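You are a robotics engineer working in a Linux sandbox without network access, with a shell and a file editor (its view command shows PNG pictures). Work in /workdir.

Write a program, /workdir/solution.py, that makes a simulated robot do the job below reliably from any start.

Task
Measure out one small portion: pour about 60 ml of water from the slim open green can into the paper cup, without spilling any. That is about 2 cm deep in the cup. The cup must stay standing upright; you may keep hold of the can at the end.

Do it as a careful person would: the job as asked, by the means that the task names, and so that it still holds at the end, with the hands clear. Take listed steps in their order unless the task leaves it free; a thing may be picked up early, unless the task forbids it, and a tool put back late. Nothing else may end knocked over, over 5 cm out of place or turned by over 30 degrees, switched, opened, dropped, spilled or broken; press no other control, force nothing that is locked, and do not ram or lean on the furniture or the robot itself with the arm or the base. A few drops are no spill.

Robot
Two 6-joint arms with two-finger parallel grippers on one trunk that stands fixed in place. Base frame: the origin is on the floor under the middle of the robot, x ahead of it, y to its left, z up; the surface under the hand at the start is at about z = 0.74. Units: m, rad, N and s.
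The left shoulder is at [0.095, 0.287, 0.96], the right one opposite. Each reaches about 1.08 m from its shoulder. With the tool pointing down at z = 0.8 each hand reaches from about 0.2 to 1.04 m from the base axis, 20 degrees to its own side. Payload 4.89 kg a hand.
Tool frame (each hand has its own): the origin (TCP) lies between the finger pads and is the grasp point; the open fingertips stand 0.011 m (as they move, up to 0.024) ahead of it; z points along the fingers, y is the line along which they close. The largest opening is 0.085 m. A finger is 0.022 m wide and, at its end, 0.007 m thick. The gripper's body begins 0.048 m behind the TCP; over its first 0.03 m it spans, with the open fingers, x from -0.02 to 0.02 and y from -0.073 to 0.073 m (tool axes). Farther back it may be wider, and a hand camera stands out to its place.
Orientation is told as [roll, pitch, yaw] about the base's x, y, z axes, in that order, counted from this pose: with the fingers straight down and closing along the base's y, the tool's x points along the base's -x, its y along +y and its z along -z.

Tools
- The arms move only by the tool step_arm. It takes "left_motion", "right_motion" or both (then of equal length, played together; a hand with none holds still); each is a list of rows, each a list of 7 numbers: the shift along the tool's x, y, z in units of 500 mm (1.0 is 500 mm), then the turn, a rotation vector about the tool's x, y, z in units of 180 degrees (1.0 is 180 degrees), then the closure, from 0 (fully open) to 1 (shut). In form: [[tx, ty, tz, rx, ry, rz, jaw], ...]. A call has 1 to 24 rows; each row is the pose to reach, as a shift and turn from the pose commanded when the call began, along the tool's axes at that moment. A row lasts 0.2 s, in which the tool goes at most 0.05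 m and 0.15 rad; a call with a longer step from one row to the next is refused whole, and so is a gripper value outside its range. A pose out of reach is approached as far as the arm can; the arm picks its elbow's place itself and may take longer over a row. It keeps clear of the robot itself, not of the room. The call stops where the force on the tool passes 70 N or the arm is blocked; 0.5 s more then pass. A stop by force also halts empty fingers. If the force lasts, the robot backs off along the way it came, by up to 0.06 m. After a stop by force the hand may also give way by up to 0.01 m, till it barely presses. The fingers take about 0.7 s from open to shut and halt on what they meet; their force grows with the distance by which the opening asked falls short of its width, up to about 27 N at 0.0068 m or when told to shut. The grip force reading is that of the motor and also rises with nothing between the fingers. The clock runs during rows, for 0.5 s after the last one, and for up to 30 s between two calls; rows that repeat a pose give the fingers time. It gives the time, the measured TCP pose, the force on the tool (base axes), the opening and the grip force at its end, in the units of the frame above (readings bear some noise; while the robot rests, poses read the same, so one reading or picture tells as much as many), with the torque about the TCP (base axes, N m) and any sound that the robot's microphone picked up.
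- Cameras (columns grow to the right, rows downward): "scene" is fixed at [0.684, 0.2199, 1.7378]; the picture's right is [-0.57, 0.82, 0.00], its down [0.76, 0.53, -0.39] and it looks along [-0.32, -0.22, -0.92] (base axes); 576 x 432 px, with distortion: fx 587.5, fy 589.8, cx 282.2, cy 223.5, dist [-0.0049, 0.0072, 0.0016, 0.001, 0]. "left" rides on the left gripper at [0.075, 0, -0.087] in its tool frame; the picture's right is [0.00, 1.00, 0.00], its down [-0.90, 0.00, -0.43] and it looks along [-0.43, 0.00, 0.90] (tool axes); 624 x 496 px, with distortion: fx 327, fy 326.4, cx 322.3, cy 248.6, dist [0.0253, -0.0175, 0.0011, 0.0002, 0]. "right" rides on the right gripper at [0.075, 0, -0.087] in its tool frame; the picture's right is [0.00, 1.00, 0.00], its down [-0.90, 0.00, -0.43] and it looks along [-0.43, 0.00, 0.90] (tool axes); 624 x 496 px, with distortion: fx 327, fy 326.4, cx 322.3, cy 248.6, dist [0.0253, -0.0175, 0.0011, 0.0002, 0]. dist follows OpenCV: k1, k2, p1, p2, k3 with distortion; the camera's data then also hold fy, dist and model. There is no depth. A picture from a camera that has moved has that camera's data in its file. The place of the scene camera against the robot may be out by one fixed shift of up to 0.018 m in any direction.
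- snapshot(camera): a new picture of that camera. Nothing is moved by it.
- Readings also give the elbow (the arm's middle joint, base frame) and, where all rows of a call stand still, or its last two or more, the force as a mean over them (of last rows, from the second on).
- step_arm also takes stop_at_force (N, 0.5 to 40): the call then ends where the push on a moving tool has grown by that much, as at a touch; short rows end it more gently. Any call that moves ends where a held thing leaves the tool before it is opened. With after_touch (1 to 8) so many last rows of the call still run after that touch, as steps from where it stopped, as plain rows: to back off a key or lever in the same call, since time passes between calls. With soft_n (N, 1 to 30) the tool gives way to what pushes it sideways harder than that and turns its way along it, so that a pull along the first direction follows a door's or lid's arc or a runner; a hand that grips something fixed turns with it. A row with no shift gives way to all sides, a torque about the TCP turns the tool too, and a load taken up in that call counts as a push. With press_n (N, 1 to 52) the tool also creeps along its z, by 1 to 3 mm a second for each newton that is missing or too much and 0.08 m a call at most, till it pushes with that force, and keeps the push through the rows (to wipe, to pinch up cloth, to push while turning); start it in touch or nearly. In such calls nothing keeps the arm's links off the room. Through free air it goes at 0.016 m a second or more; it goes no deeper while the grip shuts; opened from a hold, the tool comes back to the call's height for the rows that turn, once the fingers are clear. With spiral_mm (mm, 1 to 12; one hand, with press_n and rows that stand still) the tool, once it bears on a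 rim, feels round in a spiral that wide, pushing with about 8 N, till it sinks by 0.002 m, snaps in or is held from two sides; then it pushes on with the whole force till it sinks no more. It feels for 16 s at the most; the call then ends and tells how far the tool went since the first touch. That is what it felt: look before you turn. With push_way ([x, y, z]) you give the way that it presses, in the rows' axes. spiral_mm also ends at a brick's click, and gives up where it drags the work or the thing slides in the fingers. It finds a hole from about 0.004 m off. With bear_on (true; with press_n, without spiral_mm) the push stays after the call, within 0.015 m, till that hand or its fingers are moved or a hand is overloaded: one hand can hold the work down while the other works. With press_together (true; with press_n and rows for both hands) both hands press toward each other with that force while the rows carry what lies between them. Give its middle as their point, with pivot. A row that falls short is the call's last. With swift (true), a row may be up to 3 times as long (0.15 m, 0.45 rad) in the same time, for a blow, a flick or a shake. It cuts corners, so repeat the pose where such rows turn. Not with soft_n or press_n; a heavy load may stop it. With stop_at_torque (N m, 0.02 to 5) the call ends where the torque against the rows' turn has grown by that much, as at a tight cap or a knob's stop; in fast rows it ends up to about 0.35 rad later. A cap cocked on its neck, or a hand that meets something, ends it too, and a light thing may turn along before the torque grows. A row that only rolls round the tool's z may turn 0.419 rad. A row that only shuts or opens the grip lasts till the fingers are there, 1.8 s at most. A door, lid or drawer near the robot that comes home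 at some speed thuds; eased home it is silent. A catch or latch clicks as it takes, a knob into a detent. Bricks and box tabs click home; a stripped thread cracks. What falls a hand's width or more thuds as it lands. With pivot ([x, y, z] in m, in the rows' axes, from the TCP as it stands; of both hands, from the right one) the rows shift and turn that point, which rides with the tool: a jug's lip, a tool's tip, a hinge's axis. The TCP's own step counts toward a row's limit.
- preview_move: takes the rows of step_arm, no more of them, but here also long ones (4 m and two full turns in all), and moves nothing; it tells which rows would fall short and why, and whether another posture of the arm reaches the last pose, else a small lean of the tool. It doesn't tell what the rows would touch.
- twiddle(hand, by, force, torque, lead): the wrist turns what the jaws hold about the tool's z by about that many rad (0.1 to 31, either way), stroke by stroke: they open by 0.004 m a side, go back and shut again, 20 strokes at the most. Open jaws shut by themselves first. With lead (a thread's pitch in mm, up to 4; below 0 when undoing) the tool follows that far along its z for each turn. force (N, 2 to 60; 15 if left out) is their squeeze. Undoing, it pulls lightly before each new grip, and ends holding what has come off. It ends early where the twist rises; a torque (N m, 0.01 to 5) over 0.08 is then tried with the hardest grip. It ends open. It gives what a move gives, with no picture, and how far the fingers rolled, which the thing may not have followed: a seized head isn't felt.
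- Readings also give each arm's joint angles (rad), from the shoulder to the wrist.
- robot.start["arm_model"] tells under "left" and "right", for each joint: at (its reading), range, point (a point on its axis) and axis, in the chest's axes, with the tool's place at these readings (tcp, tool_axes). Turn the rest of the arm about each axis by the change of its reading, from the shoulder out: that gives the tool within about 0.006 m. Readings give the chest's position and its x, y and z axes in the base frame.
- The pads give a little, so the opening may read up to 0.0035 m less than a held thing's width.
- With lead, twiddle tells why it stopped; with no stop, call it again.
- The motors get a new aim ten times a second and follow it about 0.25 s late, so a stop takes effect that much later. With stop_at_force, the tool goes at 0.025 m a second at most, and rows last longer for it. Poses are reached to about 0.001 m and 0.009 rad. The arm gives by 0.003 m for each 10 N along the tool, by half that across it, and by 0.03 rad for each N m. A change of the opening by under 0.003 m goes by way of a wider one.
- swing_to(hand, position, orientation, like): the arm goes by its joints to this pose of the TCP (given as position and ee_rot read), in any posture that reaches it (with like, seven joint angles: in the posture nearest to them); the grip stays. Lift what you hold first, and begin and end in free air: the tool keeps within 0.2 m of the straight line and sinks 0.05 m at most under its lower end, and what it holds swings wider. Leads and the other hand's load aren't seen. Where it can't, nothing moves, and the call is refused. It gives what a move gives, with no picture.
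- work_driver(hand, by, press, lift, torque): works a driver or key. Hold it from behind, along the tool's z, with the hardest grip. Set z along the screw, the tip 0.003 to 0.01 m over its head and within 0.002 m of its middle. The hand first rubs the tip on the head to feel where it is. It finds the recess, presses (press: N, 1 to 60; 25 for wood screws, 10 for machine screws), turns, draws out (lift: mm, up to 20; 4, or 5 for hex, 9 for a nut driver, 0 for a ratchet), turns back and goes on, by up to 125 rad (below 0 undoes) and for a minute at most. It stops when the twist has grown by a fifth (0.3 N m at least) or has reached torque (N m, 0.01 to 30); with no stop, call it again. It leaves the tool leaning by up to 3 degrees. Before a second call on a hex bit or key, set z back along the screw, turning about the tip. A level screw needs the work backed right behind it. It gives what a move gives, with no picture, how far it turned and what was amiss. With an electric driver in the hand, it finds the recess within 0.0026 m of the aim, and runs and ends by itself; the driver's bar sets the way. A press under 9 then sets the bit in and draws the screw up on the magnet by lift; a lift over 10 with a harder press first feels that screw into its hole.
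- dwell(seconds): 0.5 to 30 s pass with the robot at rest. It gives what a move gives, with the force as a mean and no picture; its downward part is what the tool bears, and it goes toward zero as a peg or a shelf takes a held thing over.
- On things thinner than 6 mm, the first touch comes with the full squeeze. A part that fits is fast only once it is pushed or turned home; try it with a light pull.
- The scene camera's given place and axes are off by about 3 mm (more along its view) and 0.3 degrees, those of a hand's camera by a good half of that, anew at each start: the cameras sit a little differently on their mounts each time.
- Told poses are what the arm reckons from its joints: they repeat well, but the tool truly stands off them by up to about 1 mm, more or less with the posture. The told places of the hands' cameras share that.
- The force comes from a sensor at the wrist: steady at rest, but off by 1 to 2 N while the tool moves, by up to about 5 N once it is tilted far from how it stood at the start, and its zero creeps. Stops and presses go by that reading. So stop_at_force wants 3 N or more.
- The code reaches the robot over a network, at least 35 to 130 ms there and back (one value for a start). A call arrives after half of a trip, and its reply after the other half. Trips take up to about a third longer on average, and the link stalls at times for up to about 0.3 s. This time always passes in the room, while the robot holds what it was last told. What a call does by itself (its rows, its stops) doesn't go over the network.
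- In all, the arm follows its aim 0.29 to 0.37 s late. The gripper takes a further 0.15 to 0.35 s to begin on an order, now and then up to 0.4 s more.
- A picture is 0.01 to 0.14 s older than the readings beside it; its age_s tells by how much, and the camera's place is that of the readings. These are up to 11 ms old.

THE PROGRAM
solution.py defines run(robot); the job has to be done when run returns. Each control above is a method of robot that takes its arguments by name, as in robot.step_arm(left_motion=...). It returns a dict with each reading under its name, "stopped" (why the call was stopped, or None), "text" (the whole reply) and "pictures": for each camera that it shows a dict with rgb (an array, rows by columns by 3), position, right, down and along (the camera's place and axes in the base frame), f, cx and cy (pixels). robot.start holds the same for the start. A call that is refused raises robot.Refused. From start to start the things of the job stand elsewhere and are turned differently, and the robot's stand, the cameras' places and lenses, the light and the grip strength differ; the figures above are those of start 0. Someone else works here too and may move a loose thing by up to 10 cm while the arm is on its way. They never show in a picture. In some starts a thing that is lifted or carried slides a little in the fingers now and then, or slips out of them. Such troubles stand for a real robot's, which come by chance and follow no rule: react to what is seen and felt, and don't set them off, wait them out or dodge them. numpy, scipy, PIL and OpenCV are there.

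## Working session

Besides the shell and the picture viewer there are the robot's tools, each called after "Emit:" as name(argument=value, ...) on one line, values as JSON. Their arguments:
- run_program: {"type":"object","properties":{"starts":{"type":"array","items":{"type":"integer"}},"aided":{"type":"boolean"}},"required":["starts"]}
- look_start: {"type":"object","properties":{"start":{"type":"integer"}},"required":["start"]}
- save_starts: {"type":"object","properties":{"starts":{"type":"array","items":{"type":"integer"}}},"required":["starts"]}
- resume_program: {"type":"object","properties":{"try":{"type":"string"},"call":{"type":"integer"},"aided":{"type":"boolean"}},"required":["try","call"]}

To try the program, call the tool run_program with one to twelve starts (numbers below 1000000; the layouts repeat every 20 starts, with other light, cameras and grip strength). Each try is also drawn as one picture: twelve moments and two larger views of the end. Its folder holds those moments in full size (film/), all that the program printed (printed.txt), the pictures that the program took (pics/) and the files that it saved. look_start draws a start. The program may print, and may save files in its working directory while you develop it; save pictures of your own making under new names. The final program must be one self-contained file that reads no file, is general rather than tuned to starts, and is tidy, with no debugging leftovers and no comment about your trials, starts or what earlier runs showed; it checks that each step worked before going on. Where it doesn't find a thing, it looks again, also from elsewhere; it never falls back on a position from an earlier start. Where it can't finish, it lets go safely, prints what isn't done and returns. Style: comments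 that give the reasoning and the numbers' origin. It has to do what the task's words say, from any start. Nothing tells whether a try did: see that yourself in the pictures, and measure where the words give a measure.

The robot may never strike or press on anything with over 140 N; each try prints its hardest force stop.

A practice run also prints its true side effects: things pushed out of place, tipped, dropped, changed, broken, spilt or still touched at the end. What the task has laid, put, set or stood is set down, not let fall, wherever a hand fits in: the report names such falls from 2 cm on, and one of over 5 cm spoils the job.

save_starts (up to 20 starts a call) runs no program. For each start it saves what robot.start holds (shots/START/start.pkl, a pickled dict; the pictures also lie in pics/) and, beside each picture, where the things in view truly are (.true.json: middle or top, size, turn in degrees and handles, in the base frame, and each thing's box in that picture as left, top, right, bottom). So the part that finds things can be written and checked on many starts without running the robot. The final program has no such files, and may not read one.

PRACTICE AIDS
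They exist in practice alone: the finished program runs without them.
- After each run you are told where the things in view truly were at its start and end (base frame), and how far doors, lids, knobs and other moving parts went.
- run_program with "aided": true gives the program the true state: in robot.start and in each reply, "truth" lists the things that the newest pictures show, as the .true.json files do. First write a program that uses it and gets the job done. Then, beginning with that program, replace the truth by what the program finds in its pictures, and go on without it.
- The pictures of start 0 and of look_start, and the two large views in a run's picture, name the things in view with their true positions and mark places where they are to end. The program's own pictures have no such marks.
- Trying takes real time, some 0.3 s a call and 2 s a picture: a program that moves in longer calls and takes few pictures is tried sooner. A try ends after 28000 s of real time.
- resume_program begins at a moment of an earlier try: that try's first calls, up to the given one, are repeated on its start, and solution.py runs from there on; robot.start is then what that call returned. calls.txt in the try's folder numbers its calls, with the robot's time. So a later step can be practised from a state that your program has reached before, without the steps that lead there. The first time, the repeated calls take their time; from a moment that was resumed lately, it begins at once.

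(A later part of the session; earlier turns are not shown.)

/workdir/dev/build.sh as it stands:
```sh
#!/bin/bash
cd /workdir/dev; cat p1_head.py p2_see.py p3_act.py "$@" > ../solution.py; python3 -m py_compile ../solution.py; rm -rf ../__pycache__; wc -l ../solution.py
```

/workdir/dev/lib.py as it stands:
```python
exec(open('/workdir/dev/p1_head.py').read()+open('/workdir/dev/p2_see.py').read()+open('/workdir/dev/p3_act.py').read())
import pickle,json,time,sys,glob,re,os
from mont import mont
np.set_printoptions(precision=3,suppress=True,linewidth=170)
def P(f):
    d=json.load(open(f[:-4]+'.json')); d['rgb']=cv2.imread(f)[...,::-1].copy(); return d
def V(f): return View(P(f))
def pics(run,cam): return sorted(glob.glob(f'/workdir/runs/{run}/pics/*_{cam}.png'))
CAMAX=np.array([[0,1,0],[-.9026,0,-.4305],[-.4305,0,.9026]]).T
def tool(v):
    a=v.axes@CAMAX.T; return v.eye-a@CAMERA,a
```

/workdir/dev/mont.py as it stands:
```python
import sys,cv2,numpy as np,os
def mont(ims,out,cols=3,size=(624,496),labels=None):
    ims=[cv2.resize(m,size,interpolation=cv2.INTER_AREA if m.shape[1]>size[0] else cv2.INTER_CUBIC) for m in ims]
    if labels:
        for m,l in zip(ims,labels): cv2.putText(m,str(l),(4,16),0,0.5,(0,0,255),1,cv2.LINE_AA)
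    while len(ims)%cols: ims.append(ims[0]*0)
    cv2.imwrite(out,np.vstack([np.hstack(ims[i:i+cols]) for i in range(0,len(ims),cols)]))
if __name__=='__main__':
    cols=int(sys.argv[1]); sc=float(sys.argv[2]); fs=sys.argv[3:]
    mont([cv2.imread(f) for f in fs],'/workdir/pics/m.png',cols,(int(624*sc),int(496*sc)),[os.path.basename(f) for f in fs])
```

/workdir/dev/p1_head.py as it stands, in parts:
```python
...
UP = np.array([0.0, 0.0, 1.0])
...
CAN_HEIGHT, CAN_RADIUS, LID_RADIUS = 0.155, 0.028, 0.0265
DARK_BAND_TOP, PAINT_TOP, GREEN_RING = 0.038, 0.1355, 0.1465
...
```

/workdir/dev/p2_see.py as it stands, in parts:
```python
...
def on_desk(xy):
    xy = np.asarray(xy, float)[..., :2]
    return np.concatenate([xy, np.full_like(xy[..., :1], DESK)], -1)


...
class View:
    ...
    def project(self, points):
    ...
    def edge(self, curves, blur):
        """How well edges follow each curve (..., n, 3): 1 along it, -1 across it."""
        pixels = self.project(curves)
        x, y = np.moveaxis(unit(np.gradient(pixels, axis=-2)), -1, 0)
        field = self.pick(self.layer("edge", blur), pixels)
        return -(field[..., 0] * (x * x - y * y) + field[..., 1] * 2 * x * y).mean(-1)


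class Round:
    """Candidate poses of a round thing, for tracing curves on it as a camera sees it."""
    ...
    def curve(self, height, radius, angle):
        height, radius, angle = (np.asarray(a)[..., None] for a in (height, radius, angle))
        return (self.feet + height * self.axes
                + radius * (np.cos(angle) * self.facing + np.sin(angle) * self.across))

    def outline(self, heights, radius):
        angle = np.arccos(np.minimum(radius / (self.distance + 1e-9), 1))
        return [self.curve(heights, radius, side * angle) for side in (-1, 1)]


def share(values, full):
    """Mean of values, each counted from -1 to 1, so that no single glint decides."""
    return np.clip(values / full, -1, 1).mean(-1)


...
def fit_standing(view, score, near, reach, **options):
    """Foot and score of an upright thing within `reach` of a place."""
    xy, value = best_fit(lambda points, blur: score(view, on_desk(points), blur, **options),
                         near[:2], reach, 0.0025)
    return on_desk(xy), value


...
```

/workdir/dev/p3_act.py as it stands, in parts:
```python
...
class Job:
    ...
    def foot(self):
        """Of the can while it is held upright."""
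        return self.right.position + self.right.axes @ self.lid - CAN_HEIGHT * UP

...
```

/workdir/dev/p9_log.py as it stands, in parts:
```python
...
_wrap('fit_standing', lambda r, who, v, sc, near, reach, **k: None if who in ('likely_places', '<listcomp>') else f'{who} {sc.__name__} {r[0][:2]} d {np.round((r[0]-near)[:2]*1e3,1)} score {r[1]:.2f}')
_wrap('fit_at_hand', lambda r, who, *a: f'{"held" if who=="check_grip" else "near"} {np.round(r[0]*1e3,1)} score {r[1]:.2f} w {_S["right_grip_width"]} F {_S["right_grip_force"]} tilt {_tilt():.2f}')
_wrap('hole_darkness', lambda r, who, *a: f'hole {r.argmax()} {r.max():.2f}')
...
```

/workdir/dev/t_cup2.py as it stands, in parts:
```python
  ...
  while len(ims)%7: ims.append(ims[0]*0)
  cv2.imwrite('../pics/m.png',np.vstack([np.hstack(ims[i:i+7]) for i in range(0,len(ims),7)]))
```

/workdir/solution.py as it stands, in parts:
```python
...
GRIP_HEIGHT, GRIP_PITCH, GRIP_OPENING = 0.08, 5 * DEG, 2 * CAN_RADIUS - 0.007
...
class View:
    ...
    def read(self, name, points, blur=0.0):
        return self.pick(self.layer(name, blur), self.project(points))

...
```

Emit:
run_program(starts=[12,41,43,46,48,50,54,58])

```text
start 12: the program crashed; ended at 36 s after 29 calls; force stops 0; side effects: none; picture: runs/022_start12/film.png
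truly, at the start (base frame, m): open slim can middle [0.664, -0.03, 0.817], turned -143.0 degrees; paper cup middle [0.402, 0.25, 0.796], turned 99.0 degrees; back sanitizer bottle pump middle [0.529, 0.42, 0.942], slid to -0.0 (shut 0.0, open 0.013); front sanitizer bottle pump middle [0.5, 0.511, 0.95], slid to -0.0 (shut 0.0, open 0.013); back sanitizer bottle middle [0.533, 0.421, 0.831], turned -160.0 degrees; front sanitizer bottle middle [0.497, 0.509, 0.835], turned 172.0 degrees; space key middle [0.639, 0.049, 0.754], slid to 0.0 (shut 0.0, open 0.003); second alt key middle [0.698, 0.009, 0.754], slid to 0.0 (shut 0.0, open 0.003); system key middle [0.718, -0.005, 0.754], slid to 0.0 (shut 0.0, open 0.003); letter n key middle [0.664, 0.055, 0.755], slid to 0.0 (shut 0.0, open 0.003); letter m key middle [0.679, 0.044, 0.755], slid to 0.0 (shut 0.0, open 0.003); letter b key middle [0.648, 0.066, 0.755], slid to 0.0 (shut 0.0, open 0.003); alt key middle [0.58, 0.089, 0.754], slid to 0.0 (shut 0.0, open 0.003); comma key middle [0.695, 0.034, 0.755], slid to 0.0 (shut 0.0, open 0.003); letter v key middle [0.632, 0.076, 0.755], slid to 0.0 (shut 0.0, open 0.003); point key middle [0.711, 0.023, 0.755], slid to 0.0 (shut 0.0, open 0.003)
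truly, at the end (base frame, m): open slim can middle [0.653, -0.039, 0.858], turned -142.0 degrees; paper cup middle [0.402, 0.25, 0.796], turned 99.0 degrees; second alt key middle [0.698, 0.009, 0.754], slid to 0.0 (shut 0.0, open 0.003); system key middle [0.718, -0.005, 0.754], slid to 0.0 (shut 0.0, open 0.003); comma key middle [0.695, 0.034, 0.755], slid to 0.0 (shut 0.0, open 0.003); point key middle [0.711, 0.023, 0.755], slid to 0.0 (shut 0.0, open 0.003); letter m key middle [0.679, 0.044, 0.755], slid to 0.0 (shut 0.0, open 0.003); menu key middle [0.737, -0.018, 0.754], slid to 0.0 (shut 0.0, open 0.003); slash key middle [0.726, 0.012, 0.755], slid to 0.0 (shut 0.0, open 0.003); space key middle [0.639, 0.049, 0.754], slid to 0.0 (shut 0.0, open 0.003); letter n key middle [0.664, 0.055, 0.755], slid to 0.0 (shut 0.0, open 0.003); letter l key middle [0.714, 0.044, 0.756], slid to 0.0 (shut 0.0, open 0.003); letter k key middle [0.698, 0.055, 0.756], slid to 0.0 (shut 0.0, open 0.003); semicolon key middle [0.729, 0.033, 0.756], slid to 0.0 (shut 0.0, open 0.003); letter b key middle [0.648, 0.066, 0.755], slid to 0.0 (shut 0.0, open 0.003); second control key middle [0.757, -0.031, 0.754], slid to 0.0 (shut 0.0, open 0.003)
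truly, parts that move: back sanitizer bottle pump slides from 0 (shut) to 13 (open) mm: -0 at the start, -0 to -0 on the way, -0 at the end; front sanitizer bottle pump slides from 0 (shut) to 13 (open) mm: -0 at the start, -0 to -0 on the way, -0 at the end; space key slides from 0 (shut) to 3 (open) mm: 0 at the start, 0 to 0 on the way, 0 at the end; second alt key slides from 0 (shut) to 3 (open) mm: 0 at the start, 0 to 0 on the way, 0 at the end; system key slides from 0 (shut) to 3 (open) mm: 0 at the start, 0 to 0 on the way, 0 at the end; letter n key slides from 0 (shut) to 3 (open) mm: 0 at the start, 0 to 0 on the way, 0 at the end; letter m key slides from 0 (shut) to 3 (open) mm: 0 at the start, 0 to 0 on the way, 0 at the end; letter b key slides from 0 (shut) to 3 (open) mm: 0 at the start, 0 to 0 on the way, 0 at the end
Traceback (most recent call last):
  File "solution.py", line 954, in run
    _run(_Proxy(robot))
    ~~~~^^^^^^^^^^^^^^^
  File "solution.py", line 893, in run
    job.do()
    ~~~~~~^^
  File "solution.py", line 571, in do
    self.attempt()
    ~~~~~~~~~~~~^^
  File "solution.py", line 584, in attempt
    self.take_can()
    ~~~~~~~~~~~~~^^
  File "solution.py", line 732, in take_can
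    self.carry(self.right.position + LIFT * UP - 0.015 * level(heading), pace=GENTLE)
    ~~~~~~~~~~^^^^^^^^^^^^^^^^^^^^^^^^^^^^^^^^^^^^^^^^^^^^^^^^^^^^^^^^^^^^^^^^^^^^^^^
  File "solution.py", line 769, in carry
    self.check_grip()
    ~~~~~~~~~~~~~~~^^
  File "solution.py", line 764, in check_grip
    if lid[0] < 0.06 or lid[2] + lid[0] * np.tan(GRIP_PITCH) > 0.009:
       ^^^
NameError: name 'lid' is not defined. Did you mean: 'self.lid'?

start 41: the program crashed; ended at 41 s after 34 calls; force stops 0; side effects: none; picture: runs/022_start41/film.png
truly, at the start (base frame, m): open slim can middle [0.664, -0.079, 0.817], turned -143.0 degrees; paper cup middle [0.437, 0.236, 0.796], turned -170.0 degrees; back sanitizer bottle pump middle [0.529, 0.37, 0.942], slid to -0.0 (shut 0.0, open 0.013); front sanitizer bottle pump middle [0.5, 0.462, 0.95], slid to -0.0 (shut 0.0, open 0.013); back sanitizer bottle middle [0.532, 0.372, 0.831], turned -160.0 degrees; front sanitizer bottle middle [0.497, 0.459, 0.835], turned 172.0 degrees; acrylic pen tray middle [0.748, 0.394, 0.764], turned -157.0 degrees; marker cap middle [0.53, 0.269, 0.75], turned 46.0 degrees; marker middle [0.563, 0.235, 0.749], turned 46.0 degrees; plastic fork middle [0.636, 0.188, 0.744], turned 139.0 degrees; space key middle [0.639, -0.001, 0.754], slid to 0.0 (shut 0.0, open 0.003); second alt key middle [0.698, -0.041, 0.754], slid to 0.0 (shut 0.0, open 0.003); alt key middle [0.58, 0.039, 0.754], slid to 0.0 (shut 0.0, open 0.003); letter n key middle [0.664, 0.005, 0.755], slid to 0.0 (shut 0.0, open 0.003); letter b key middle [0.648, 0.016, 0.755], slid to 0.0 (shut 0.0, open 0.003); system key middle [0.718, -0.054, 0.754], slid to 0.0 (shut 0.0, open 0.003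)
truly, at the end (base frame, m): open slim can middle [0.653, -0.09, 0.858], turned -143.0 degrees; paper cup middle [0.437, 0.236, 0.796], turned -170.0 degrees; second alt key middle [0.698, -0.041, 0.754], slid to 0.0 (shut 0.0, open 0.003); system key middle [0.718, -0.054, 0.754], slid to 0.0 (shut 0.0, open 0.003); comma key middle [0.695, -0.016, 0.755], slid to 0.0 (shut 0.0, open 0.003); point key middle [0.711, -0.027, 0.755], slid to 0.0 (shut 0.0, open 0.003); menu key middle [0.737, -0.068, 0.754], slid to 0.0 (shut 0.0, open 0.003); letter m key middle [0.679, -0.005, 0.755], slid to 0.0 (shut 0.0, open 0.003); slash key middle [0.726, -0.037, 0.755], slid to 0.0 (shut 0.0, open 0.003); space key middle [0.639, -0.001, 0.754], slid to 0.0 (shut 0.0, open 0.003); letter n key middle [0.664, 0.005, 0.755], slid to 0.0 (shut 0.0, open 0.003); letter l key middle [0.714, -0.006, 0.756], slid to 0.0 (shut 0.0, open 0.003); letter k key middle [0.698, 0.005, 0.756], slid to 0.0 (shut 0.0, open 0.003); semicolon key middle [0.729, -0.016, 0.756], slid to 0.0 (shut 0.0, open 0.003); second control key middle [0.757, -0.081, 0.754], slid to 0.0 (shut 0.0, open 0.003); letter b key middle [0.648, 0.016, 0.755], slid to 0.0 (shut 0.0, open 0.003)
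truly, parts that move: back sanitizer bottle pump slides from 0 (shut) to 13 (open) mm: -0 at the start, -0 to -0 on the way, -0 at the end; front sanitizer bottle pump slides from 0 (shut) to 13 (open) mm: -0 at the start, -0 to -0 on the way, -0 at the end; space key slides from 0 (shut) to 3 (open) mm: 0 at the start, 0 to 0 on the way, 0 at the end; second alt key slides from 0 (shut) to 3 (open) mm: 0 at the start, 0 to 0 on the way, 0 at the end; alt key slides from 0 (shut) to 3 (open) mm: 0 at the start, 0 to 0 on the way, 0 at the end; letter n key slides from 0 (shut) to 3 (open) mm: 0 at the start, 0 to 0 on the way, 0 at the end; letter b key slides from 0 (shut) to 3 (open) mm: 0 at the start, 0 to 0 on the way, 0 at the end; system key slides from 0 (shut) to 3 (open) mm: 0 at the start, 0 to 0 on the way, 0 at the end
Traceback (most recent call last):
  File "solution.py", line 954, in run
    _run(_Proxy(robot))
    ~~~~^^^^^^^^^^^^^^^
  File "solution.py", line 893, in run
    job.do()
    ~~~~~~^^
  File "solution.py", line 571, in do
    self.attempt()
    ~~~~~~~~~~~~^^
  File "solution.py", line 584, in attempt
    self.take_can()
    ~~~~~~~~~~~~~^^
  File "solution.py", line 732, in take_can
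    self.carry(self.right.position + LIFT * UP - 0.015 * level(heading), pace=GENTLE)
    ~~~~~~~~~~^^^^^^^^^^^^^^^^^^^^^^^^^^^^^^^^^^^^^^^^^^^^^^^^^^^^^^^^^^^^^^^^^^^^^^^
  File "solution.py", line 769, in carry
    self.check_grip()
    ~~~~~~~~~~~~~~~^^
  File "solution.py", line 764, in check_grip
    if lid[0] < 0.06 or lid[2] + lid[0] * np.tan(GRIP_PITCH) > 0.009:
       ^^^
NameError: name 'lid' is not defined. Did you mean: 'self.lid'?

start 43: the program crashed; ended at 38 s after 29 calls; force stops 0; side effects: none; picture: runs/022_start43/film.png
truly, at the start (base frame, m): open slim can middle [0.714, -0.08, 0.817], turned -143.0 degrees; paper cup middle [0.39, -0.059, 0.796], turned 170.0 degrees; back sanitizer bottle pump middle [0.579, 0.37, 0.942], slid to -0.0 (shut 0.0, open 0.013); back sanitizer bottle middle [0.583, 0.371, 0.831], turned -160.0 degrees; tick key middle [0.632, 0.13, 0.758], slid to 0.0 (shut 0.0, open 0.003); escape key middle [0.644, 0.148, 0.759], slid to 0.0 (shut 0.0, open 0.003); tab key middle [0.625, 0.111, 0.757], slid to 0.0 (shut 0.0, open 0.003); caps key middle [0.616, 0.094, 0.756], slid to 0.0 (shut 0.0, open 0.003); one key middle [0.648, 0.119, 0.758], slid to 0.0 (shut 0.0, open 0.003); marker middle [0.614, 0.235, 0.749], turned 46.0 degrees; marker cap middle [0.58, 0.269, 0.75], turned 46.0 degrees; shift key middle [0.61, 0.076, 0.755], slid to 0.0 (shut 0.0, open 0.003); control key middle [0.591, 0.066, 0.754], slid to 0.0 (shut 0.0, open 0.003); letter q key middle [0.645, 0.098, 0.757], slid to 0.0 (shut 0.0, open 0.003); letter a key middle [0.638, 0.08, 0.756], slid to 0.0 (shut 0.0, open 0.003); two key middle [0.663, 0.108, 0.758], slid to 0.0 (shut 0.0, open 0.003)
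truly, at the end (base frame, m): open slim can middle [0.703, -0.091, 0.856], turned -140.0 degrees; paper cup middle [0.39, -0.059, 0.796], turned 170.0 degrees; second alt key middle [0.748, -0.041, 0.754], slid to 0.0 (shut 0.0, open 0.003); system key middle [0.768, -0.055, 0.754], slid to 0.0 (shut 0.0, open 0.003); comma key middle [0.745, -0.016, 0.755], slid to 0.0 (shut 0.0, open 0.003); point key middle [0.761, -0.027, 0.755], slid to 0.0 (shut 0.0, open 0.003); menu key middle [0.787, -0.068, 0.754], slid to 0.0 (shut 0.0, open 0.003); letter m key middle [0.729, -0.006, 0.755], slid to 0.0 (shut 0.0, open 0.003); slash key middle [0.776, -0.038, 0.755], slid to 0.0 (shut 0.0, open 0.003); space key middle [0.689, -0.001, 0.754], slid to 0.0 (shut 0.0, open 0.003); letter n key middle [0.714, 0.005, 0.755], slid to 0.0 (shut 0.0, open 0.003); letter l key middle [0.764, -0.006, 0.756], slid to 0.0 (shut 0.0, open 0.003); letter k key middle [0.748, 0.005, 0.756], slid to 0.0 (shut 0.0, open 0.003); semicolon key middle [0.779, -0.017, 0.756], slid to 0.0 (shut 0.0, open 0.003); second control key middle [0.807, -0.082, 0.754], slid to 0.0 (shut 0.0, open 0.003); letter b key middle [0.698, 0.016, 0.755], slid to 0.0 (shut 0.0, open 0.003)
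truly, parts that move: back sanitizer bottle pump slides from 0 (shut) to 13 (open) mm: -0 at the start, -0 to -0 on the way, -0 at the end; tick key slides from 0 (shut) to 3 (open) mm: 0 at the start, 0 to 0 on the way, 0 at the end; escape key slides from 0 (shut) to 3 (open) mm: 0 at the start, 0 to 0 on the way, 0 at the end; tab key slides from 0 (shut) to 3 (open) mm: 0 at the start, 0 to 0 on the way, 0 at the end; caps key slides from 0 (shut) to 3 (open) mm: 0 at the start, 0 to 0 on the way, 0 at the end; one key slides from 0 (shut) to 3 (open) mm: 0 at the start, 0 to 0 on the way, 0 at the end; shift key slides from 0 (shut) to 3 (open) mm: 0 at the start, 0 to 0 on the way, 0 at the end; control key slides from 0 (shut) to 3 (open) mm: 0 at the start, 0 to 0 on the way, 0 at the end
Traceback (most recent call last):
  File "solution.py", line 954, in run
    _run(_Proxy(robot))
    ~~~~^^^^^^^^^^^^^^^
  File "solution.py", line 893, in run
    job.do()
    ~~~~~~^^
  File "solution.py", line 571, in do
    self.attempt()
    ~~~~~~~~~~~~^^
  File "solution.py", line 584, in attempt
    self.take_can()
    ~~~~~~~~~~~~~^^
  File "solution.py", line 732, in take_can
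    self.carry(self.right.position + LIFT * UP - 0.015 * level(heading), pace=GENTLE)
    ~~~~~~~~~~^^^^^^^^^^^^^^^^^^^^^^^^^^^^^^^^^^^^^^^^^^^^^^^^^^^^^^^^^^^^^^^^^^^^^^^
  File "solution.py", line 769, in carry
    self.check_grip()
    ~~~~~~~~~~~~~~~^^
  File "solution.py", line 764, in check_grip
    if lid[0] < 0.06 or lid[2] + lid[0] * np.tan(GRIP_PITCH) > 0.009:
       ^^^
NameError: name 'lid' is not defined. Did you mean: 'self.lid'?

start 46: the program crashed; ended at 38 s after 32 calls; force stops 0; side effects: none; picture: runs/022_start46/film.png
truly, at the start (base frame, m): open slim can middle [0.664, -0.03, 0.817], turned -143.0 degrees; paper cup middle [0.226, 0.085, 0.796], turned -175.0 degrees; back sanitizer bottle pump middle [0.529, 0.42, 0.942], slid to -0.0 (shut 0.0, open 0.013); front sanitizer bottle pump middle [0.5, 0.511, 0.95], slid to -0.0 (shut 0.0, open 0.013); back sanitizer bottle middle [0.533, 0.421, 0.831], turned -160.0 degrees; escape key middle [0.594, 0.198, 0.759], slid to 0.0 (shut 0.0, open 0.003); tick key middle [0.582, 0.18, 0.758], slid to 0.0 (shut 0.0, open 0.003); marker middle [0.564, 0.285, 0.749], turned 46.0 degrees; tab key middle [0.575, 0.161, 0.757], slid to 0.0 (shut 0.0, open 0.003); marker cap middle [0.53, 0.319, 0.75], turned 46.0 degrees; one key middle [0.598, 0.169, 0.758], slid to 0.0 (shut 0.0, open 0.003); caps key middle [0.566, 0.144, 0.756], slid to 0.0 (shut 0.0, open 0.003); letter q key middle [0.595, 0.148, 0.757], slid to 0.0 (shut 0.0, open 0.003); function one key middle [0.626, 0.176, 0.759], slid to 0.0 (shut 0.0, open 0.003); shift key middle [0.56, 0.126, 0.755], slid to 0.0 (shut 0.0, open 0.003); two key middle [0.613, 0.158, 0.758], slid to 0.0 (shut 0.0, open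 0.003)
truly, at the end (base frame, m): open slim can middle [0.652, -0.038, 0.857], turned -143.0 degrees; paper cup middle [0.226, 0.085, 0.796], turned -175.0 degrees; second alt key middle [0.698, 0.009, 0.754], slid to 0.0 (shut 0.0, open 0.003); system key middle [0.718, -0.005, 0.754], slid to 0.0 (shut 0.0, open 0.003); comma key middle [0.695, 0.034, 0.755], slid to 0.0 (shut 0.0, open 0.003); point key middle [0.711, 0.023, 0.755], slid to 0.0 (shut 0.0, open 0.003); letter m key middle [0.679, 0.044, 0.755], slid to 0.0 (shut 0.0, open 0.003); menu key middle [0.737, -0.018, 0.754], slid to 0.0 (shut 0.0, open 0.003); space key middle [0.639, 0.049, 0.754], slid to 0.0 (shut 0.0, open 0.003); slash key middle [0.726, 0.012, 0.755], slid to 0.0 (shut 0.0, open 0.003); letter n key middle [0.664, 0.055, 0.755], slid to 0.0 (shut 0.0, open 0.003); letter l key middle [0.714, 0.044, 0.756], slid to 0.0 (shut 0.0, open 0.003); letter k key middle [0.698, 0.055, 0.756], slid to 0.0 (shut 0.0, open 0.003); semicolon key middle [0.729, 0.033, 0.756], slid to 0.0 (shut 0.0, open 0.003); letter b key middle [0.648, 0.066, 0.755], slid to 0.0 (shut 0.0, open 0.003); second control key middle [0.757, -0.031, 0.754], slid to 0.0 (shut 0.0, open 0.003)
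truly, parts that move: back sanitizer bottle pump slides from 0 (shut) to 13 (open) mm: -0 at the start, -0 to -0 on the way, -0 at the end; front sanitizer bottle pump slides from 0 (shut) to 13 (open) mm: -0 at the start, -0 to -0 on the way, -0 at the end; escape key slides from 0 (shut) to 3 (open) mm: 0 at the start, 0 to 0 on the way, 0 at the end; tick key slides from 0 (shut) to 3 (open) mm: 0 at the start, 0 to 0 on the way, 0 at the end; tab key slides from 0 (shut) to 3 (open) mm: 0 at the start, 0 to 0 on the way, 0 at the end; one key slides from 0 (shut) to 3 (open) mm: 0 at the start, 0 to 0 on the way, 0 at the end; caps key slides from 0 (shut) to 3 (open) mm: 0 at the start, 0 to 0 on the way, 0 at the end; letter q key slides from 0 (shut) to 3 (open) mm: 0 at the start, 0 to 0 on the way, 0 at the end
Traceback (most recent call last):
  File "solution.py", line 954, in run
    _run(_Proxy(robot))
    ~~~~^^^^^^^^^^^^^^^
  File "solution.py", line 893, in run
    job.do()
    ~~~~~~^^
  File "solution.py", line 571, in do
    self.attempt()
    ~~~~~~~~~~~~^^
  File "solution.py", line 584, in attempt
    self.take_can()
    ~~~~~~~~~~~~~^^
  File "solution.py", line 732, in take_can
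    self.carry(self.right.position + LIFT * UP - 0.015 * level(heading), pace=GENTLE)
    ~~~~~~~~~~^^^^^^^^^^^^^^^^^^^^^^^^^^^^^^^^^^^^^^^^^^^^^^^^^^^^^^^^^^^^^^^^^^^^^^^
  File "solution.py", line 769, in carry
    self.check_grip()
    ~~~~~~~~~~~~~~~^^
  File "solution.py", line 764, in check_grip
    if lid[0] < 0.06 or lid[2] + lid[0] * np.tan(GRIP_PITCH) > 0.009:
       ^^^
NameError: name 'lid' is not defined. Did you mean: 'self.lid'?

start 48: the program crashed; ended at 39 s after 29 calls; force stops 0; side effects: none; picture: runs/022_start48/film.png
truly, at the start (base frame, m): open slim can middle [0.664, -0.08, 0.817], turned -143.0 degrees; paper cup middle [0.262, 0.083, 0.796], turned -120.0 degrees; back sanitizer bottle pump middle [0.529, 0.37, 0.942], slid to -0.0 (shut 0.0, open 0.013); back sanitizer bottle middle [0.533, 0.371, 0.831], turned -160.0 degrees; escape key middle [0.594, 0.148, 0.759], slid to 0.0 (shut 0.0, open 0.003); tick key middle [0.582, 0.13, 0.758], slid to 0.0 (shut 0.0, open 0.003); tab key middle [0.575, 0.111, 0.757], slid to 0.0 (shut 0.0, open 0.003); one key middle [0.598, 0.119, 0.758], slid to 0.0 (shut 0.0, open 0.003); caps key middle [0.566, 0.094, 0.756], slid to 0.0 (shut 0.0, open 0.003); function one key middle [0.626, 0.126, 0.759], slid to 0.0 (shut 0.0, open 0.003); letter q key middle [0.595, 0.098, 0.757], slid to 0.0 (shut 0.0, open 0.003); two key middle [0.613, 0.108, 0.758], slid to 0.0 (shut 0.0, open 0.003); marker middle [0.564, 0.235, 0.749], turned 46.0 degrees; shift key middle [0.56, 0.076, 0.755], slid to 0.0 (shut 0.0, open 0.003); letter a key middle [0.588, 0.08, 0.756], slid to 0.0 (shut 0.0, open 0.003); letter w key middle [0.61, 0.087, 0.757], slid to 0.0 (shut 0.0,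 open 0.003)
truly, at the end (base frame, m): open slim can middle [0.653, -0.089, 0.857], turned -143.0 degrees; paper cup middle [0.262, 0.083, 0.796], turned -120.0 degrees; second alt key middle [0.698, -0.041, 0.754], slid to 0.0 (shut 0.0, open 0.003); system key middle [0.718, -0.055, 0.754], slid to 0.0 (shut 0.0, open 0.003); comma key middle [0.695, -0.016, 0.755], slid to 0.0 (shut 0.0, open 0.003); point key middle [0.711, -0.027, 0.755], slid to 0.0 (shut 0.0, open 0.003); letter m key middle [0.679, -0.006, 0.755], slid to 0.0 (shut 0.0, open 0.003); menu key middle [0.737, -0.068, 0.754], slid to 0.0 (shut 0.0, open 0.003); slash key middle [0.726, -0.038, 0.755], slid to 0.0 (shut 0.0, open 0.003); space key middle [0.639, -0.001, 0.754], slid to 0.0 (shut 0.0, open 0.003); letter n key middle [0.664, 0.005, 0.755], slid to 0.0 (shut 0.0, open 0.003); letter l key middle [0.714, -0.006, 0.756], slid to 0.0 (shut 0.0, open 0.003); letter k key middle [0.698, 0.005, 0.756], slid to 0.0 (shut 0.0, open 0.003); semicolon key middle [0.729, -0.017, 0.756], slid to 0.0 (shut 0.0, open 0.003); second control key middle [0.757, -0.081, 0.754], slid to 0.0 (shut 0.0, open 0.003); letter b key middle [0.648, 0.016, 0.755], slid to 0.0 (shut 0.0, open 0.003)
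truly, parts that move: back sanitizer bottle pump slides from 0 (shut) to 13 (open) mm: -0 at the start, -0 to -0 on the way, -0 at the end; escape key slides from 0 (shut) to 3 (open) mm: 0 at the start, 0 to 0 on the way, 0 at the end; tick key slides from 0 (shut) to 3 (open) mm: 0 at the start, 0 to 0 on the way, 0 at the end; tab key slides from 0 (shut) to 3 (open) mm: 0 at the start, 0 to 0 on the way, 0 at the end; one key slides from 0 (shut) to 3 (open) mm: 0 at the start, 0 to 0 on the way, 0 at the end; caps key slides from 0 (shut) to 3 (open) mm: 0 at the start, 0 to 0 on the way, 0 at the end; function one key slides from 0 (shut) to 3 (open) mm: 0 at the start, 0 to 0 on the way, 0 at the end; letter q key slides from 0 (shut) to 3 (open) mm: 0 at the start, 0 to 0 on the way, 0 at the end
Traceback (most recent call last):
  File "solution.py", line 954, in run
    _run(_Proxy(robot))
    ~~~~^^^^^^^^^^^^^^^
  File "solution.py", line 893, in run
    job.do()
    ~~~~~~^^
  File "solution.py", line 571, in do
    self.attempt()
    ~~~~~~~~~~~~^^
  File "solution.py", line 584, in attempt
    self.take_can()
    ~~~~~~~~~~~~~^^
  File "solution.py", line 732, in take_can
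    self.carry(self.right.position + LIFT * UP - 0.015 * level(heading), pace=GENTLE)
    ~~~~~~~~~~^^^^^^^^^^^^^^^^^^^^^^^^^^^^^^^^^^^^^^^^^^^^^^^^^^^^^^^^^^^^^^^^^^^^^^^
  File "solution.py", line 769, in carry
    self.check_grip()
    ~~~~~~~~~~~~~~~^^
  File "solution.py", line 764, in check_grip
    if lid[0] < 0.06 or lid[2] + lid[0] * np.tan(GRIP_PITCH) > 0.009:
       ^^^
NameError: name 'lid' is not defined. Did you mean: 'self.lid'?

start 50: the program crashed; ended at 37 s after 29 calls; force stops 0; side effects: none; picture: runs/022_start50/film.png
truly, at the start (base frame, m): open slim can middle [0.664, -0.13, 0.817], turned -143.0 degrees; paper cup middle [0.293, 0.008, 0.796], turned 50.0 degrees; back sanitizer bottle pump middle [0.529, 0.32, 0.942], slid to -0.0 (shut 0.0, open 0.013); front sanitizer bottle pump middle [0.5, 0.411, 0.95], slid to -0.0 (shut 0.0, open 0.013); back sanitizer bottle middle [0.533, 0.321, 0.831], turned -160.0 degrees; escape key middle [0.594, 0.098, 0.759], slid to 0.0 (shut 0.0, open 0.003); tick key middle [0.582, 0.08, 0.758], slid to 0.0 (shut 0.0, open 0.003); marker middle [0.564, 0.185, 0.749], turned 46.0 degrees; tab key middle [0.575, 0.061, 0.757], slid to 0.0 (shut 0.0, open 0.003); one key middle [0.598, 0.069, 0.758], slid to 0.0 (shut 0.0, open 0.003); function one key middle [0.626, 0.076, 0.759], slid to 0.0 (shut 0.0, open 0.003); marker cap middle [0.53, 0.219, 0.75], turned 46.0 degrees; caps key middle [0.566, 0.044, 0.756], slid to 0.0 (shut 0.0, open 0.003); two key middle [0.613, 0.058, 0.758], slid to 0.0 (shut 0.0, open 0.003); letter q key middle [0.595, 0.048, 0.757], slid to 0.0 (shut 0.0, open 0.003); function two key middle [0.641, 0.066, 0.759], slid to 0.0 (shut 0.0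, open 0.003)
truly, at the end (base frame, m): open slim can middle [0.652, -0.138, 0.857], turned -142.0 degrees; paper cup middle [0.293, 0.008, 0.796], turned 50.0 degrees; second alt key middle [0.698, -0.091, 0.754], slid to 0.0 (shut 0.0, open 0.003); system key middle [0.718, -0.105, 0.754], slid to 0.0 (shut 0.0, open 0.003); comma key middle [0.695, -0.066, 0.755], slid to 0.0 (shut 0.0, open 0.003); point key middle [0.711, -0.077, 0.755], slid to 0.0 (shut 0.0, open 0.003); letter m key middle [0.679, -0.056, 0.755], slid to 0.0 (shut 0.0, open 0.003); menu key middle [0.737, -0.118, 0.754], slid to 0.0 (shut 0.0, open 0.003); space key middle [0.639, -0.051, 0.754], slid to 0.0 (shut 0.0, open 0.003); slash key middle [0.726, -0.088, 0.755], slid to 0.0 (shut 0.0, open 0.003); letter n key middle [0.664, -0.045, 0.755], slid to 0.0 (shut 0.0, open 0.003); letter l key middle [0.714, -0.056, 0.756], slid to 0.0 (shut 0.0, open 0.003); letter k key middle [0.698, -0.045, 0.756], slid to 0.0 (shut 0.0, open 0.003); semicolon key middle [0.729, -0.067, 0.756], slid to 0.0 (shut 0.0, open 0.003); letter b key middle [0.648, -0.034, 0.755], slid to 0.0 (shut 0.0, open 0.003); second control key middle [0.757, -0.131, 0.754], slid to 0.0 (shut 0.0, open 0.003)
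truly, parts that move: back sanitizer bottle pump slides from 0 (shut) to 13 (open) mm: -0 at the start, -0 to -0 on the way, -0 at the end; front sanitizer bottle pump slides from 0 (shut) to 13 (open) mm: -0 at the start, -0 to -0 on the way, -0 at the end; escape key slides from 0 (shut) to 3 (open) mm: 0 at the start, 0 to 0 on the way, 0 at the end; tick key slides from 0 (shut) to 3 (open) mm: 0 at the start, 0 to 0 on the way, 0 at the end; tab key slides from 0 (shut) to 3 (open) mm: 0 at the start, 0 to 0 on the way, 0 at the end; one key slides from 0 (shut) to 3 (open) mm: 0 at the start, 0 to 0 on the way, 0 at the end; function one key slides from 0 (shut) to 3 (open) mm: 0 at the start, 0 to 0 on the way, 0 at the end; caps key slides from 0 (shut) to 3 (open) mm: 0 at the start, 0 to 0 on the way, 0 at the end
Traceback (most recent call last):
  File "solution.py", line 954, in run
    _run(_Proxy(robot))
    ~~~~^^^^^^^^^^^^^^^
  File "solution.py", line 893, in run
    job.do()
    ~~~~~~^^
  File "solution.py", line 571, in do
    self.attempt()
    ~~~~~~~~~~~~^^
  File "solution.py", line 584, in attempt
    self.take_can()
    ~~~~~~~~~~~~~^^
  File "solution.py", line 732, in take_can
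    self.carry(self.right.position + LIFT * UP - 0.015 * level(heading), pace=GENTLE)
    ~~~~~~~~~~^^^^^^^^^^^^^^^^^^^^^^^^^^^^^^^^^^^^^^^^^^^^^^^^^^^^^^^^^^^^^^^^^^^^^^^
  File "solution.py", line 769, in carry
    self.check_grip()
    ~~~~~~~~~~~~~~~^^
  File "solution.py", line 764, in check_grip
    if lid[0] < 0.06 or lid[2] + lid[0] * np.tan(GRIP_PITCH) > 0.009:
       ^^^
NameError: name 'lid' is not defined. Did you mean: 'self.lid'?

start 54: the program crashed; ended at 34 s after 29 calls; force stops 0; side effects: none; picture: runs/022_start54/film.png
truly, at the start (base frame, m): open slim can middle [0.664, -0.029, 0.817], turned -143.0 degrees; paper cup middle [0.236, 0.267, 0.796], turned -135.0 degrees; back sanitizer bottle pump middle [0.529, 0.42, 0.942], slid to -0.0 (shut 0.0, open 0.013); front sanitizer bottle pump middle [0.5, 0.512, 0.95], slid to -0.0 (shut 0.0, open 0.013); back sanitizer bottle middle [0.532, 0.422, 0.831], turned -160.0 degrees; front sanitizer bottle middle [0.497, 0.509, 0.835], turned 172.0 degrees; marker cap middle [0.53, 0.319, 0.75], turned 46.0 degrees; marker middle [0.563, 0.285, 0.749], turned 46.0 degrees; space key middle [0.639, 0.049, 0.754], slid to 0.0 (shut 0.0, open 0.003); second alt key middle [0.698, 0.009, 0.754], slid to 0.0 (shut 0.0, open 0.003); letter n key middle [0.664, 0.055, 0.755], slid to 0.0 (shut 0.0, open 0.003); system key middle [0.718, -0.004, 0.754], slid to 0.0 (shut 0.0, open 0.003); letter b key middle [0.648, 0.066, 0.755], slid to 0.0 (shut 0.0, open 0.003); letter m key middle [0.679, 0.045, 0.755], slid to 0.0 (shut 0.0, open 0.003); alt key middle [0.58, 0.089, 0.754], slid to 0.0 (shut 0.0, open 0.003); letter v key middle [0.632, 0.077, 0.755], slid to 0.0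 (shut 0.0, open 0.003)
truly, at the end (base frame, m): open slim can middle [0.653, -0.04, 0.858], turned -143.0 degrees; paper cup middle [0.236, 0.267, 0.796], turned -135.0 degrees; second alt key middle [0.698, 0.009, 0.754], slid to 0.0 (shut 0.0, open 0.003); system key middle [0.718, -0.004, 0.754], slid to 0.0 (shut 0.0, open 0.003); comma key middle [0.695, 0.034, 0.755], slid to 0.0 (shut 0.0, open 0.003); point key middle [0.711, 0.023, 0.755], slid to 0.0 (shut 0.0, open 0.003); letter m key middle [0.679, 0.045, 0.755], slid to 0.0 (shut 0.0, open 0.003); menu key middle [0.737, -0.018, 0.754], slid to 0.0 (shut 0.0, open 0.003); slash key middle [0.726, 0.013, 0.755], slid to 0.0 (shut 0.0, open 0.003); space key middle [0.639, 0.049, 0.754], slid to 0.0 (shut 0.0, open 0.003); letter n key middle [0.664, 0.055, 0.755], slid to 0.0 (shut 0.0, open 0.003); letter l key middle [0.714, 0.044, 0.756], slid to 0.0 (shut 0.0, open 0.003); letter k key middle [0.698, 0.055, 0.756], slid to 0.0 (shut 0.0, open 0.003); semicolon key middle [0.729, 0.034, 0.756], slid to 0.0 (shut 0.0, open 0.003); second control key middle [0.757, -0.031, 0.754], slid to 0.0 (shut 0.0, open 0.003); letter b key middle [0.648, 0.066, 0.755], slid to 0.0 (shut 0.0, open 0.003)
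truly, parts that move: back sanitizer bottle pump slides from 0 (shut) to 13 (open) mm: -0 at the start, -0 to -0 on the way, -0 at the end; front sanitizer bottle pump slides from 0 (shut) to 13 (open) mm: -0 at the start, -0 to -0 on the way, -0 at the end; space key slides from 0 (shut) to 3 (open) mm: 0 at the start, 0 to 0 on the way, 0 at the end; second alt key slides from 0 (shut) to 3 (open) mm: 0 at the start, 0 to 0 on the way, 0 at the end; letter n key slides from 0 (shut) to 3 (open) mm: 0 at the start, 0 to 0 on the way, 0 at the end; system key slides from 0 (shut) to 3 (open) mm: 0 at the start, 0 to 0 on the way, 0 at the end; letter b key slides from 0 (shut) to 3 (open) mm: 0 at the start, 0 to 0 on the way, 0 at the end; letter m key slides from 0 (shut) to 3 (open) mm: 0 at the start, 0 to 0 on the way, 0 at the end
Traceback (most recent call last):
  File "solution.py", line 954, in run
    _run(_Proxy(robot))
    ~~~~^^^^^^^^^^^^^^^
  File "solution.py", line 893, in run
    job.do()
    ~~~~~~^^
  File "solution.py", line 571, in do
    self.attempt()
    ~~~~~~~~~~~~^^
  File "solution.py", line 584, in attempt
    self.take_can()
    ~~~~~~~~~~~~~^^
  File "solution.py", line 732, in take_can
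    self.carry(self.right.position + LIFT * UP - 0.015 * level(heading), pace=GENTLE)
    ~~~~~~~~~~^^^^^^^^^^^^^^^^^^^^^^^^^^^^^^^^^^^^^^^^^^^^^^^^^^^^^^^^^^^^^^^^^^^^^^^
  File "solution.py", line 769, in carry
    self.check_grip()
    ~~~~~~~~~~~~~~~^^
  File "solution.py", line 764, in check_grip
    if lid[0] < 0.06 or lid[2] + lid[0] * np.tan(GRIP_PITCH) > 0.009:
       ^^^
NameError: name 'lid' is not defined. Did you mean: 'self.lid'?

start 58: the program crashed; ended at 36 s after 29 calls; force stops 0; side effects: none; picture: runs/022_start58/film.png
truly, at the start (base frame, m): open slim can middle [0.664, -0.08, 0.817], turned -143.0 degrees; paper cup middle [0.397, 0.212, 0.796], turned -146.0 degrees; back sanitizer bottle pump middle [0.529, 0.37, 0.942], slid to -0.0 (shut 0.0, open 0.013); back sanitizer bottle middle [0.533, 0.371, 0.831], turned -160.0 degrees; front sanitizer bottle middle [0.497, 0.459, 0.835], turned 172.0 degrees; acrylic pen tray middle [0.748, 0.394, 0.764], turned -157.0 degrees; marker cap middle [0.53, 0.269, 0.75], turned 46.0 degrees; marker middle [0.564, 0.235, 0.749], turned 46.0 degrees; plastic fork middle [0.636, 0.188, 0.744], turned 138.0 degrees; escape key middle [0.594, 0.148, 0.759], slid to 0.0 (shut 0.0, open 0.003); call card middle [0.834, 0.224, 0.74], turned -126.0 degrees; function one key middle [0.626, 0.126, 0.759], slid to 0.0 (shut 0.0, open 0.003); tick key middle [0.582, 0.13, 0.758], slid to 0.0 (shut 0.0, open 0.003); function two key middle [0.641, 0.116, 0.759], slid to 0.0 (shut 0.0, open 0.003); one key middle [0.598, 0.119, 0.758], slid to 0.0 (shut 0.0, open 0.003); tilted monitor middle [0.958, 0.085, 1.017], turned to 14.0 degrees (shut -4.0, open 20.0)
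truly, at the end (base frame, m): open slim can middle [0.653, -0.09, 0.857], turned -143.0 degrees; paper cup middle [0.397, 0.212, 0.796], turned -146.0 degrees; second alt key middle [0.698, -0.041, 0.754], slid to 0.0 (shut 0.0, open 0.003); system key middle [0.718, -0.055, 0.754], slid to 0.0 (shut 0.0, open 0.003); comma key middle [0.695, -0.016, 0.755], slid to 0.0 (shut 0.0, open 0.003); point key middle [0.711, -0.027, 0.755], slid to 0.0 (shut 0.0, open 0.003); letter m key middle [0.679, -0.006, 0.755], slid to 0.0 (shut 0.0, open 0.003); menu key middle [0.737, -0.068, 0.754], slid to 0.0 (shut 0.0, open 0.003); slash key middle [0.726, -0.038, 0.755], slid to 0.0 (shut 0.0, open 0.003); space key middle [0.639, -0.001, 0.754], slid to 0.0 (shut 0.0, open 0.003); letter n key middle [0.664, 0.005, 0.755], slid to 0.0 (shut 0.0, open 0.003); letter l key middle [0.714, -0.006, 0.756], slid to 0.0 (shut 0.0, open 0.003); letter k key middle [0.698, 0.005, 0.756], slid to 0.0 (shut 0.0, open 0.003); semicolon key middle [0.729, -0.017, 0.756], slid to 0.0 (shut 0.0, open 0.003); second control key middle [0.757, -0.081, 0.754], slid to 0.0 (shut 0.0, open 0.003); letter b key middle [0.648, 0.016, 0.755], slid to 0.0 (shut 0.0, open 0.003)
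truly, parts that move: back sanitizer bottle pump slides from 0 (shut) to 13 (open) mm: -0 at the start, -0 to -0 on the way, -0 at the end; escape key slides from 0 (shut) to 3 (open) mm: 0 at the start, 0 to 0 on the way, 0 at the end; function one key slides from 0 (shut) to 3 (open) mm: 0 at the start, 0 to 0 on the way, 0 at the end; tick key slides from 0 (shut) to 3 (open) mm: 0 at the start, 0 to 0 on the way, 0 at the end; function two key slides from 0 (shut) to 3 (open) mm: 0 at the start, 0 to 0 on the way, 0 at the end; one key slides from 0 (shut) to 3 (open) mm: 0 at the start, 0 to 0 on the way, 0 at the end; tilted monitor turns from -4 (shut) to 20 (open) degrees: 14 at the start, 14 to 14 on the way, 14 at the end; space key slides from 0 (shut) to 3 (open) mm: 0 at the start, 0 to 0 on the way, 0 at the end
Traceback (most recent call last):
  File "solution.py", line 954, in run
    _run(_Proxy(robot))
    ~~~~^^^^^^^^^^^^^^^
  File "solution.py", line 893, in run
    job.do()
    ~~~~~~^^
  File "solution.py", line 571, in do
    self.attempt()
    ~~~~~~~~~~~~^^
  File "solution.py", line 584, in attempt
    self.take_can()
    ~~~~~~~~~~~~~^^
  File "solution.py", line 732, in take_can
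    self.carry(self.right.position + LIFT * UP - 0.015 * level(heading), pace=GENTLE)
    ~~~~~~~~~~^^^^^^^^^^^^^^^^^^^^^^^^^^^^^^^^^^^^^^^^^^^^^^^^^^^^^^^^^^^^^^^^^^^^^^^
  File "solution.py", line 769, in carry
    self.check_grip()
    ~~~~~~~~~~~~~~~^^
  File "solution.py", line 764, in check_grip
    if lid[0] < 0.06 or lid[2] + lid[0] * np.tan(GRIP_PITCH) > 0.009:
       ^^^
NameError: name 'lid' is not defined. Did you mean: 'self.lid'?
```

```bash
cd /workdir/dev && python3 summ.py 022
```

```text
022_start12 can 0.45 0.54 0.68 - cup 0.81 - hole ['133 0.66'] held [] floor [] prev 0 head ['26'] norim 0
022_start41 can 0.47 0.57 0.68 - cup 0.75 - hole ['134 0.63'] held [] floor [] prev 0 head ['16', '14'] norim 0
022_start43 can 0.46 0.61 0.68 - cup 0.76 - hole ['134 0.69'] held [] floor [] prev 0 head ['52'] norim 0
022_start46 can 0.18 0.55 0.66 - cup 0.80 - hole ['128 0.71'] held [] floor [] prev 0 head ['70'] norim 0
022_start48 can 0.45 0.62 0.69 - cup 0.77 - hole ['133 0.70'] held [] floor [] prev 0 head ['60'] norim 0
022_start50 can 0.41 0.52 0.68 - cup 0.76 - hole ['133 0.65'] held [] floor [] prev 0 head ['56'] norim 0
022_start54 can 0.48 0.61 0.67 - cup 0.86 - hole ['134 0.66'] held [] floor [] prev 0 head ['68'] norim 0
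022_start58 can 0.41 0.49 0.66 - cup 0.79 - hole ['130 0.63'] held [] floor [] prev 0 head ['28'] norim 0
```

```bash
cd /workdir/dev && python3 - <<'E'
s=open('p3_act.py').read()
a='''        if lid[0] < 0.06 or lid[2] + lid[0] * np.tan(GRIP_PITCH) > 0.009:
'''
b='''        above, _, ahead = self.lid
        if above < 0.06 or ahead + above * np.tan(GRIP_PITCH) > 0.009:
'''
assert a in s; open('p3_act.py','w').write(s.replace(a,b))
s=open('p9_log.py').read(); open('p9_log.py','w').write(s.replace('who=="check_grip"','who=="sees_held_can"'))
E
cat > lint.py <<'E'
import symtable,builtins,ast
s=open('/workdir/solution.py').read(); top=symtable.symtable(s,'s','exec')
known={x.get_name() for x in top.get_symbols() if x.is_assigned() or x.is_imported() or x.is_namespace()}|set(dir(builtins))
def walk(t):
    for x in t.get_symbols():
        if x.is_global() and x.is_referenced() and x.get_name() not in known: print('UNDEFINED',x.get_name(),'in',t.get_name())
    for c in t.get_children(): walk(c)
walk(top)
for c in ast.parse(s).body:
    if isinstance(c,ast.ClassDef):
        at=[n for n in ast.walk(c) if isinstance(n,ast.Attribute) and isinstance(n.value,ast.Name) and n.value.id=='self']
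        have={n.attr for n in at if isinstance(n.ctx,ast.Store)}|{n.name for n in c.body if isinstance(n,ast.FunctionDef)}
        for n in at:
            if n.attr not in have: print('UNDEFINED self.'+n.attr,c.name)
E
echo 'python3 /workdir/dev/lint.py' >> build.sh; python3 lint.py; ./build.sh p9_log.py; for s in 41 46; do head -12 ../runs/022_start$s/log.txt | cut -c1-120; ls ../runs/022_start$s/pics/*.png | xargs -n1 basename | head -10 | tr '\n' ' '; done
```

```text
UNDEFINED lid in check_grip
955 ../solution.py
   7.8 joints [-0.017, 0.061, 0.0, 1.824, -0.421, -1.031, -0.433]
   7.8 #4 likely cup_score [array([0.4416, 0.211 ]), array([ 0.8723, -0.2514]), array([0.7125, 0.0744])]
   7.8 heading 16
  14.1 #9 watch_cup cup_score [0.4375 0.2369] d [-4.1 25.9] score 0.75
  14.1 heading 14
  17.1 #14 watch_cup cup_score [0.4375 0.2365] d [ 0.  -0.4] score 0.79
  17.1 #14 rim True
  17.1 #14 likely can_score [array([ 0.6623, -0.0781])]
  22.0 #17 inspect_can can_score [ 0.6656 -0.078 ] d [3.4 0.1] score 0.47
  22.0 #17 hole 134 0.63
  23.9 #19 reach_for_can can_score [ 0.665 -0.078] d [-0.6  0. ] score 0.57
  25.2 #21 reach_for_can can_score [ 0.6647 -0.0786] d [-0.2 -0.6] score 0.74
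000_left.png 000_right.png 000_scene.png 005_right.png 011_left.png 016_left.png 020_right.png 022_right.png 024_right.png 027_right.png    7.8 joints [-0.019, 0.061, 0.0, 1.824, -0.422, -1.026, -0.442]
   7.8 #4 likely cup_score [array([0.2344, 0.0844])]
   7.8 heading 70
  14.1 #9 watch_cup cup_score [0.2234 0.0853] d [-11.    0.9] score 0.80
  14.1 #9 rim True
  14.1 #9 likely can_score [array([ 0.6615, -0.0318])]
  18.0 #12 inspect_can can_score [ 0.6621 -0.028 ] d [0.6 3.8] score 0.18
  19.8 #15 inspect_can can_score [ 0.6627 -0.0276] d [1.2 4.1] score 0.47
  19.8 #15 hole 128 0.71
  21.8 #17 reach_for_can can_score [ 0.6624 -0.0292] d [-0.4 -1.6] score 0.55
  23.2 #19 reach_for_can can_score [ 0.6636 -0.0289] d [1.3 0.4] score 0.61
  24.9 #21 near [85.1  0.8 78. ] score 0.75 w 0.085 F 0.1 tilt 0.04
000_left.png 000_right.png 000_scene.png 005_right.png 011_left.png 015_right.png 018_right.png 020_right.png 023_right.png 025_right.png xargs: basename: terminated by signal 13
xargs: basename: terminated by signal 13
```

```bash
cd /workdir/dev && python3 - <<'E'
from lib import *
ims=[]
for f,c in (('022_start46/pics/015',[.664,-.03]),('022_start46/pics/018',[.664,-.03]),('022_start50/pics/015',[.664,-.13]),('022_start58/pics/015',[.664,-.08])):
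    v=V(f'../runs/{f}_right.png'); foot,s=fit_standing(v,can_score,on_desk(c),.01); can=Round(v,foot[None]); view=v; blur=0
    hue=lambda height: view.read("not red", can.curve(height, CAN_RADIUS, can.NEAR), blur)
    heights = np.linspace(0.02, 0.135, 14)
    sides = np.mean([view.edge(side, blur) for side in can.outline(heights, CAN_RADIUS)], 0)
    rim = view.edge(can.curve(CAN_HEIGHT, LID_RADIUS, can.FULL), blur)
    pe = share(hue(PAINT_TOP - 0.0015) - hue(PAINT_TOP + 0.0015), 0.12)
    body = can.curve(heights, CAN_RADIUS, np.resize([-0.6, 0.0, 0.6], len(heights)))
    paint = share(view.read("green", body, blur) - 0.03, 0.06)
    band = view.edge(can.curve(DARK_BAND_TOP, CAN_RADIUS, can.NEAR), blur)
    print(f,'%.2f'%s,'rim sides ends band paint',np.r_[rim,sides,pe,band,paint],view.read("green", body, blur).round(2), v.picture.get('age_s'))
    c=v.project(foot+.1*UP).astype(int); ims.append(cv2.resize(v.picture['rgb'][max(c[1]-90,0):c[1]+90,c[0]-90:c[0]+90,::-1],(360,360)))
cv2.imwrite('../pics/m.png',np.hstack(ims))
E
```

```text
022_start46/pics/015 0.18 rim sides ends band paint [ 0.596  0.454  0.095  0.503 -0.484] [[ 0.02  0.03 -0.02  0.01  0.   -0.02  0.01  0.02 -0.02  0.01  0.01 -0.05  0.01 -0.01]] 0.049
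022_start46/pics/018 0.47 rim sides ends band paint [0.597 0.358 0.115 0.516 0.548] [[0.08 0.11 0.04 0.07 0.08 0.05 0.07 0.07 0.05 0.07 0.07 0.03 0.06 0.04]] 0.035Traceback (most recent call last):
  File "<stdin>", line 4, in <module>
  File "/workdir/dev/lib.py", line 7, in V
    def V(f): return View(P(f))
                          ~^^^
  File "/workdir/dev/lib.py", line 6, in P
    d=json.load(open(f[:-4]+'.json')); d['rgb']=cv2.imread(f)[...,::-1].copy(); return d
                ~~~~^^^^^^^^^^^^^^^^
FileNotFoundError: [Errno 2] No such file or directory: '../runs/022_start50/pics/015_right.json'
```

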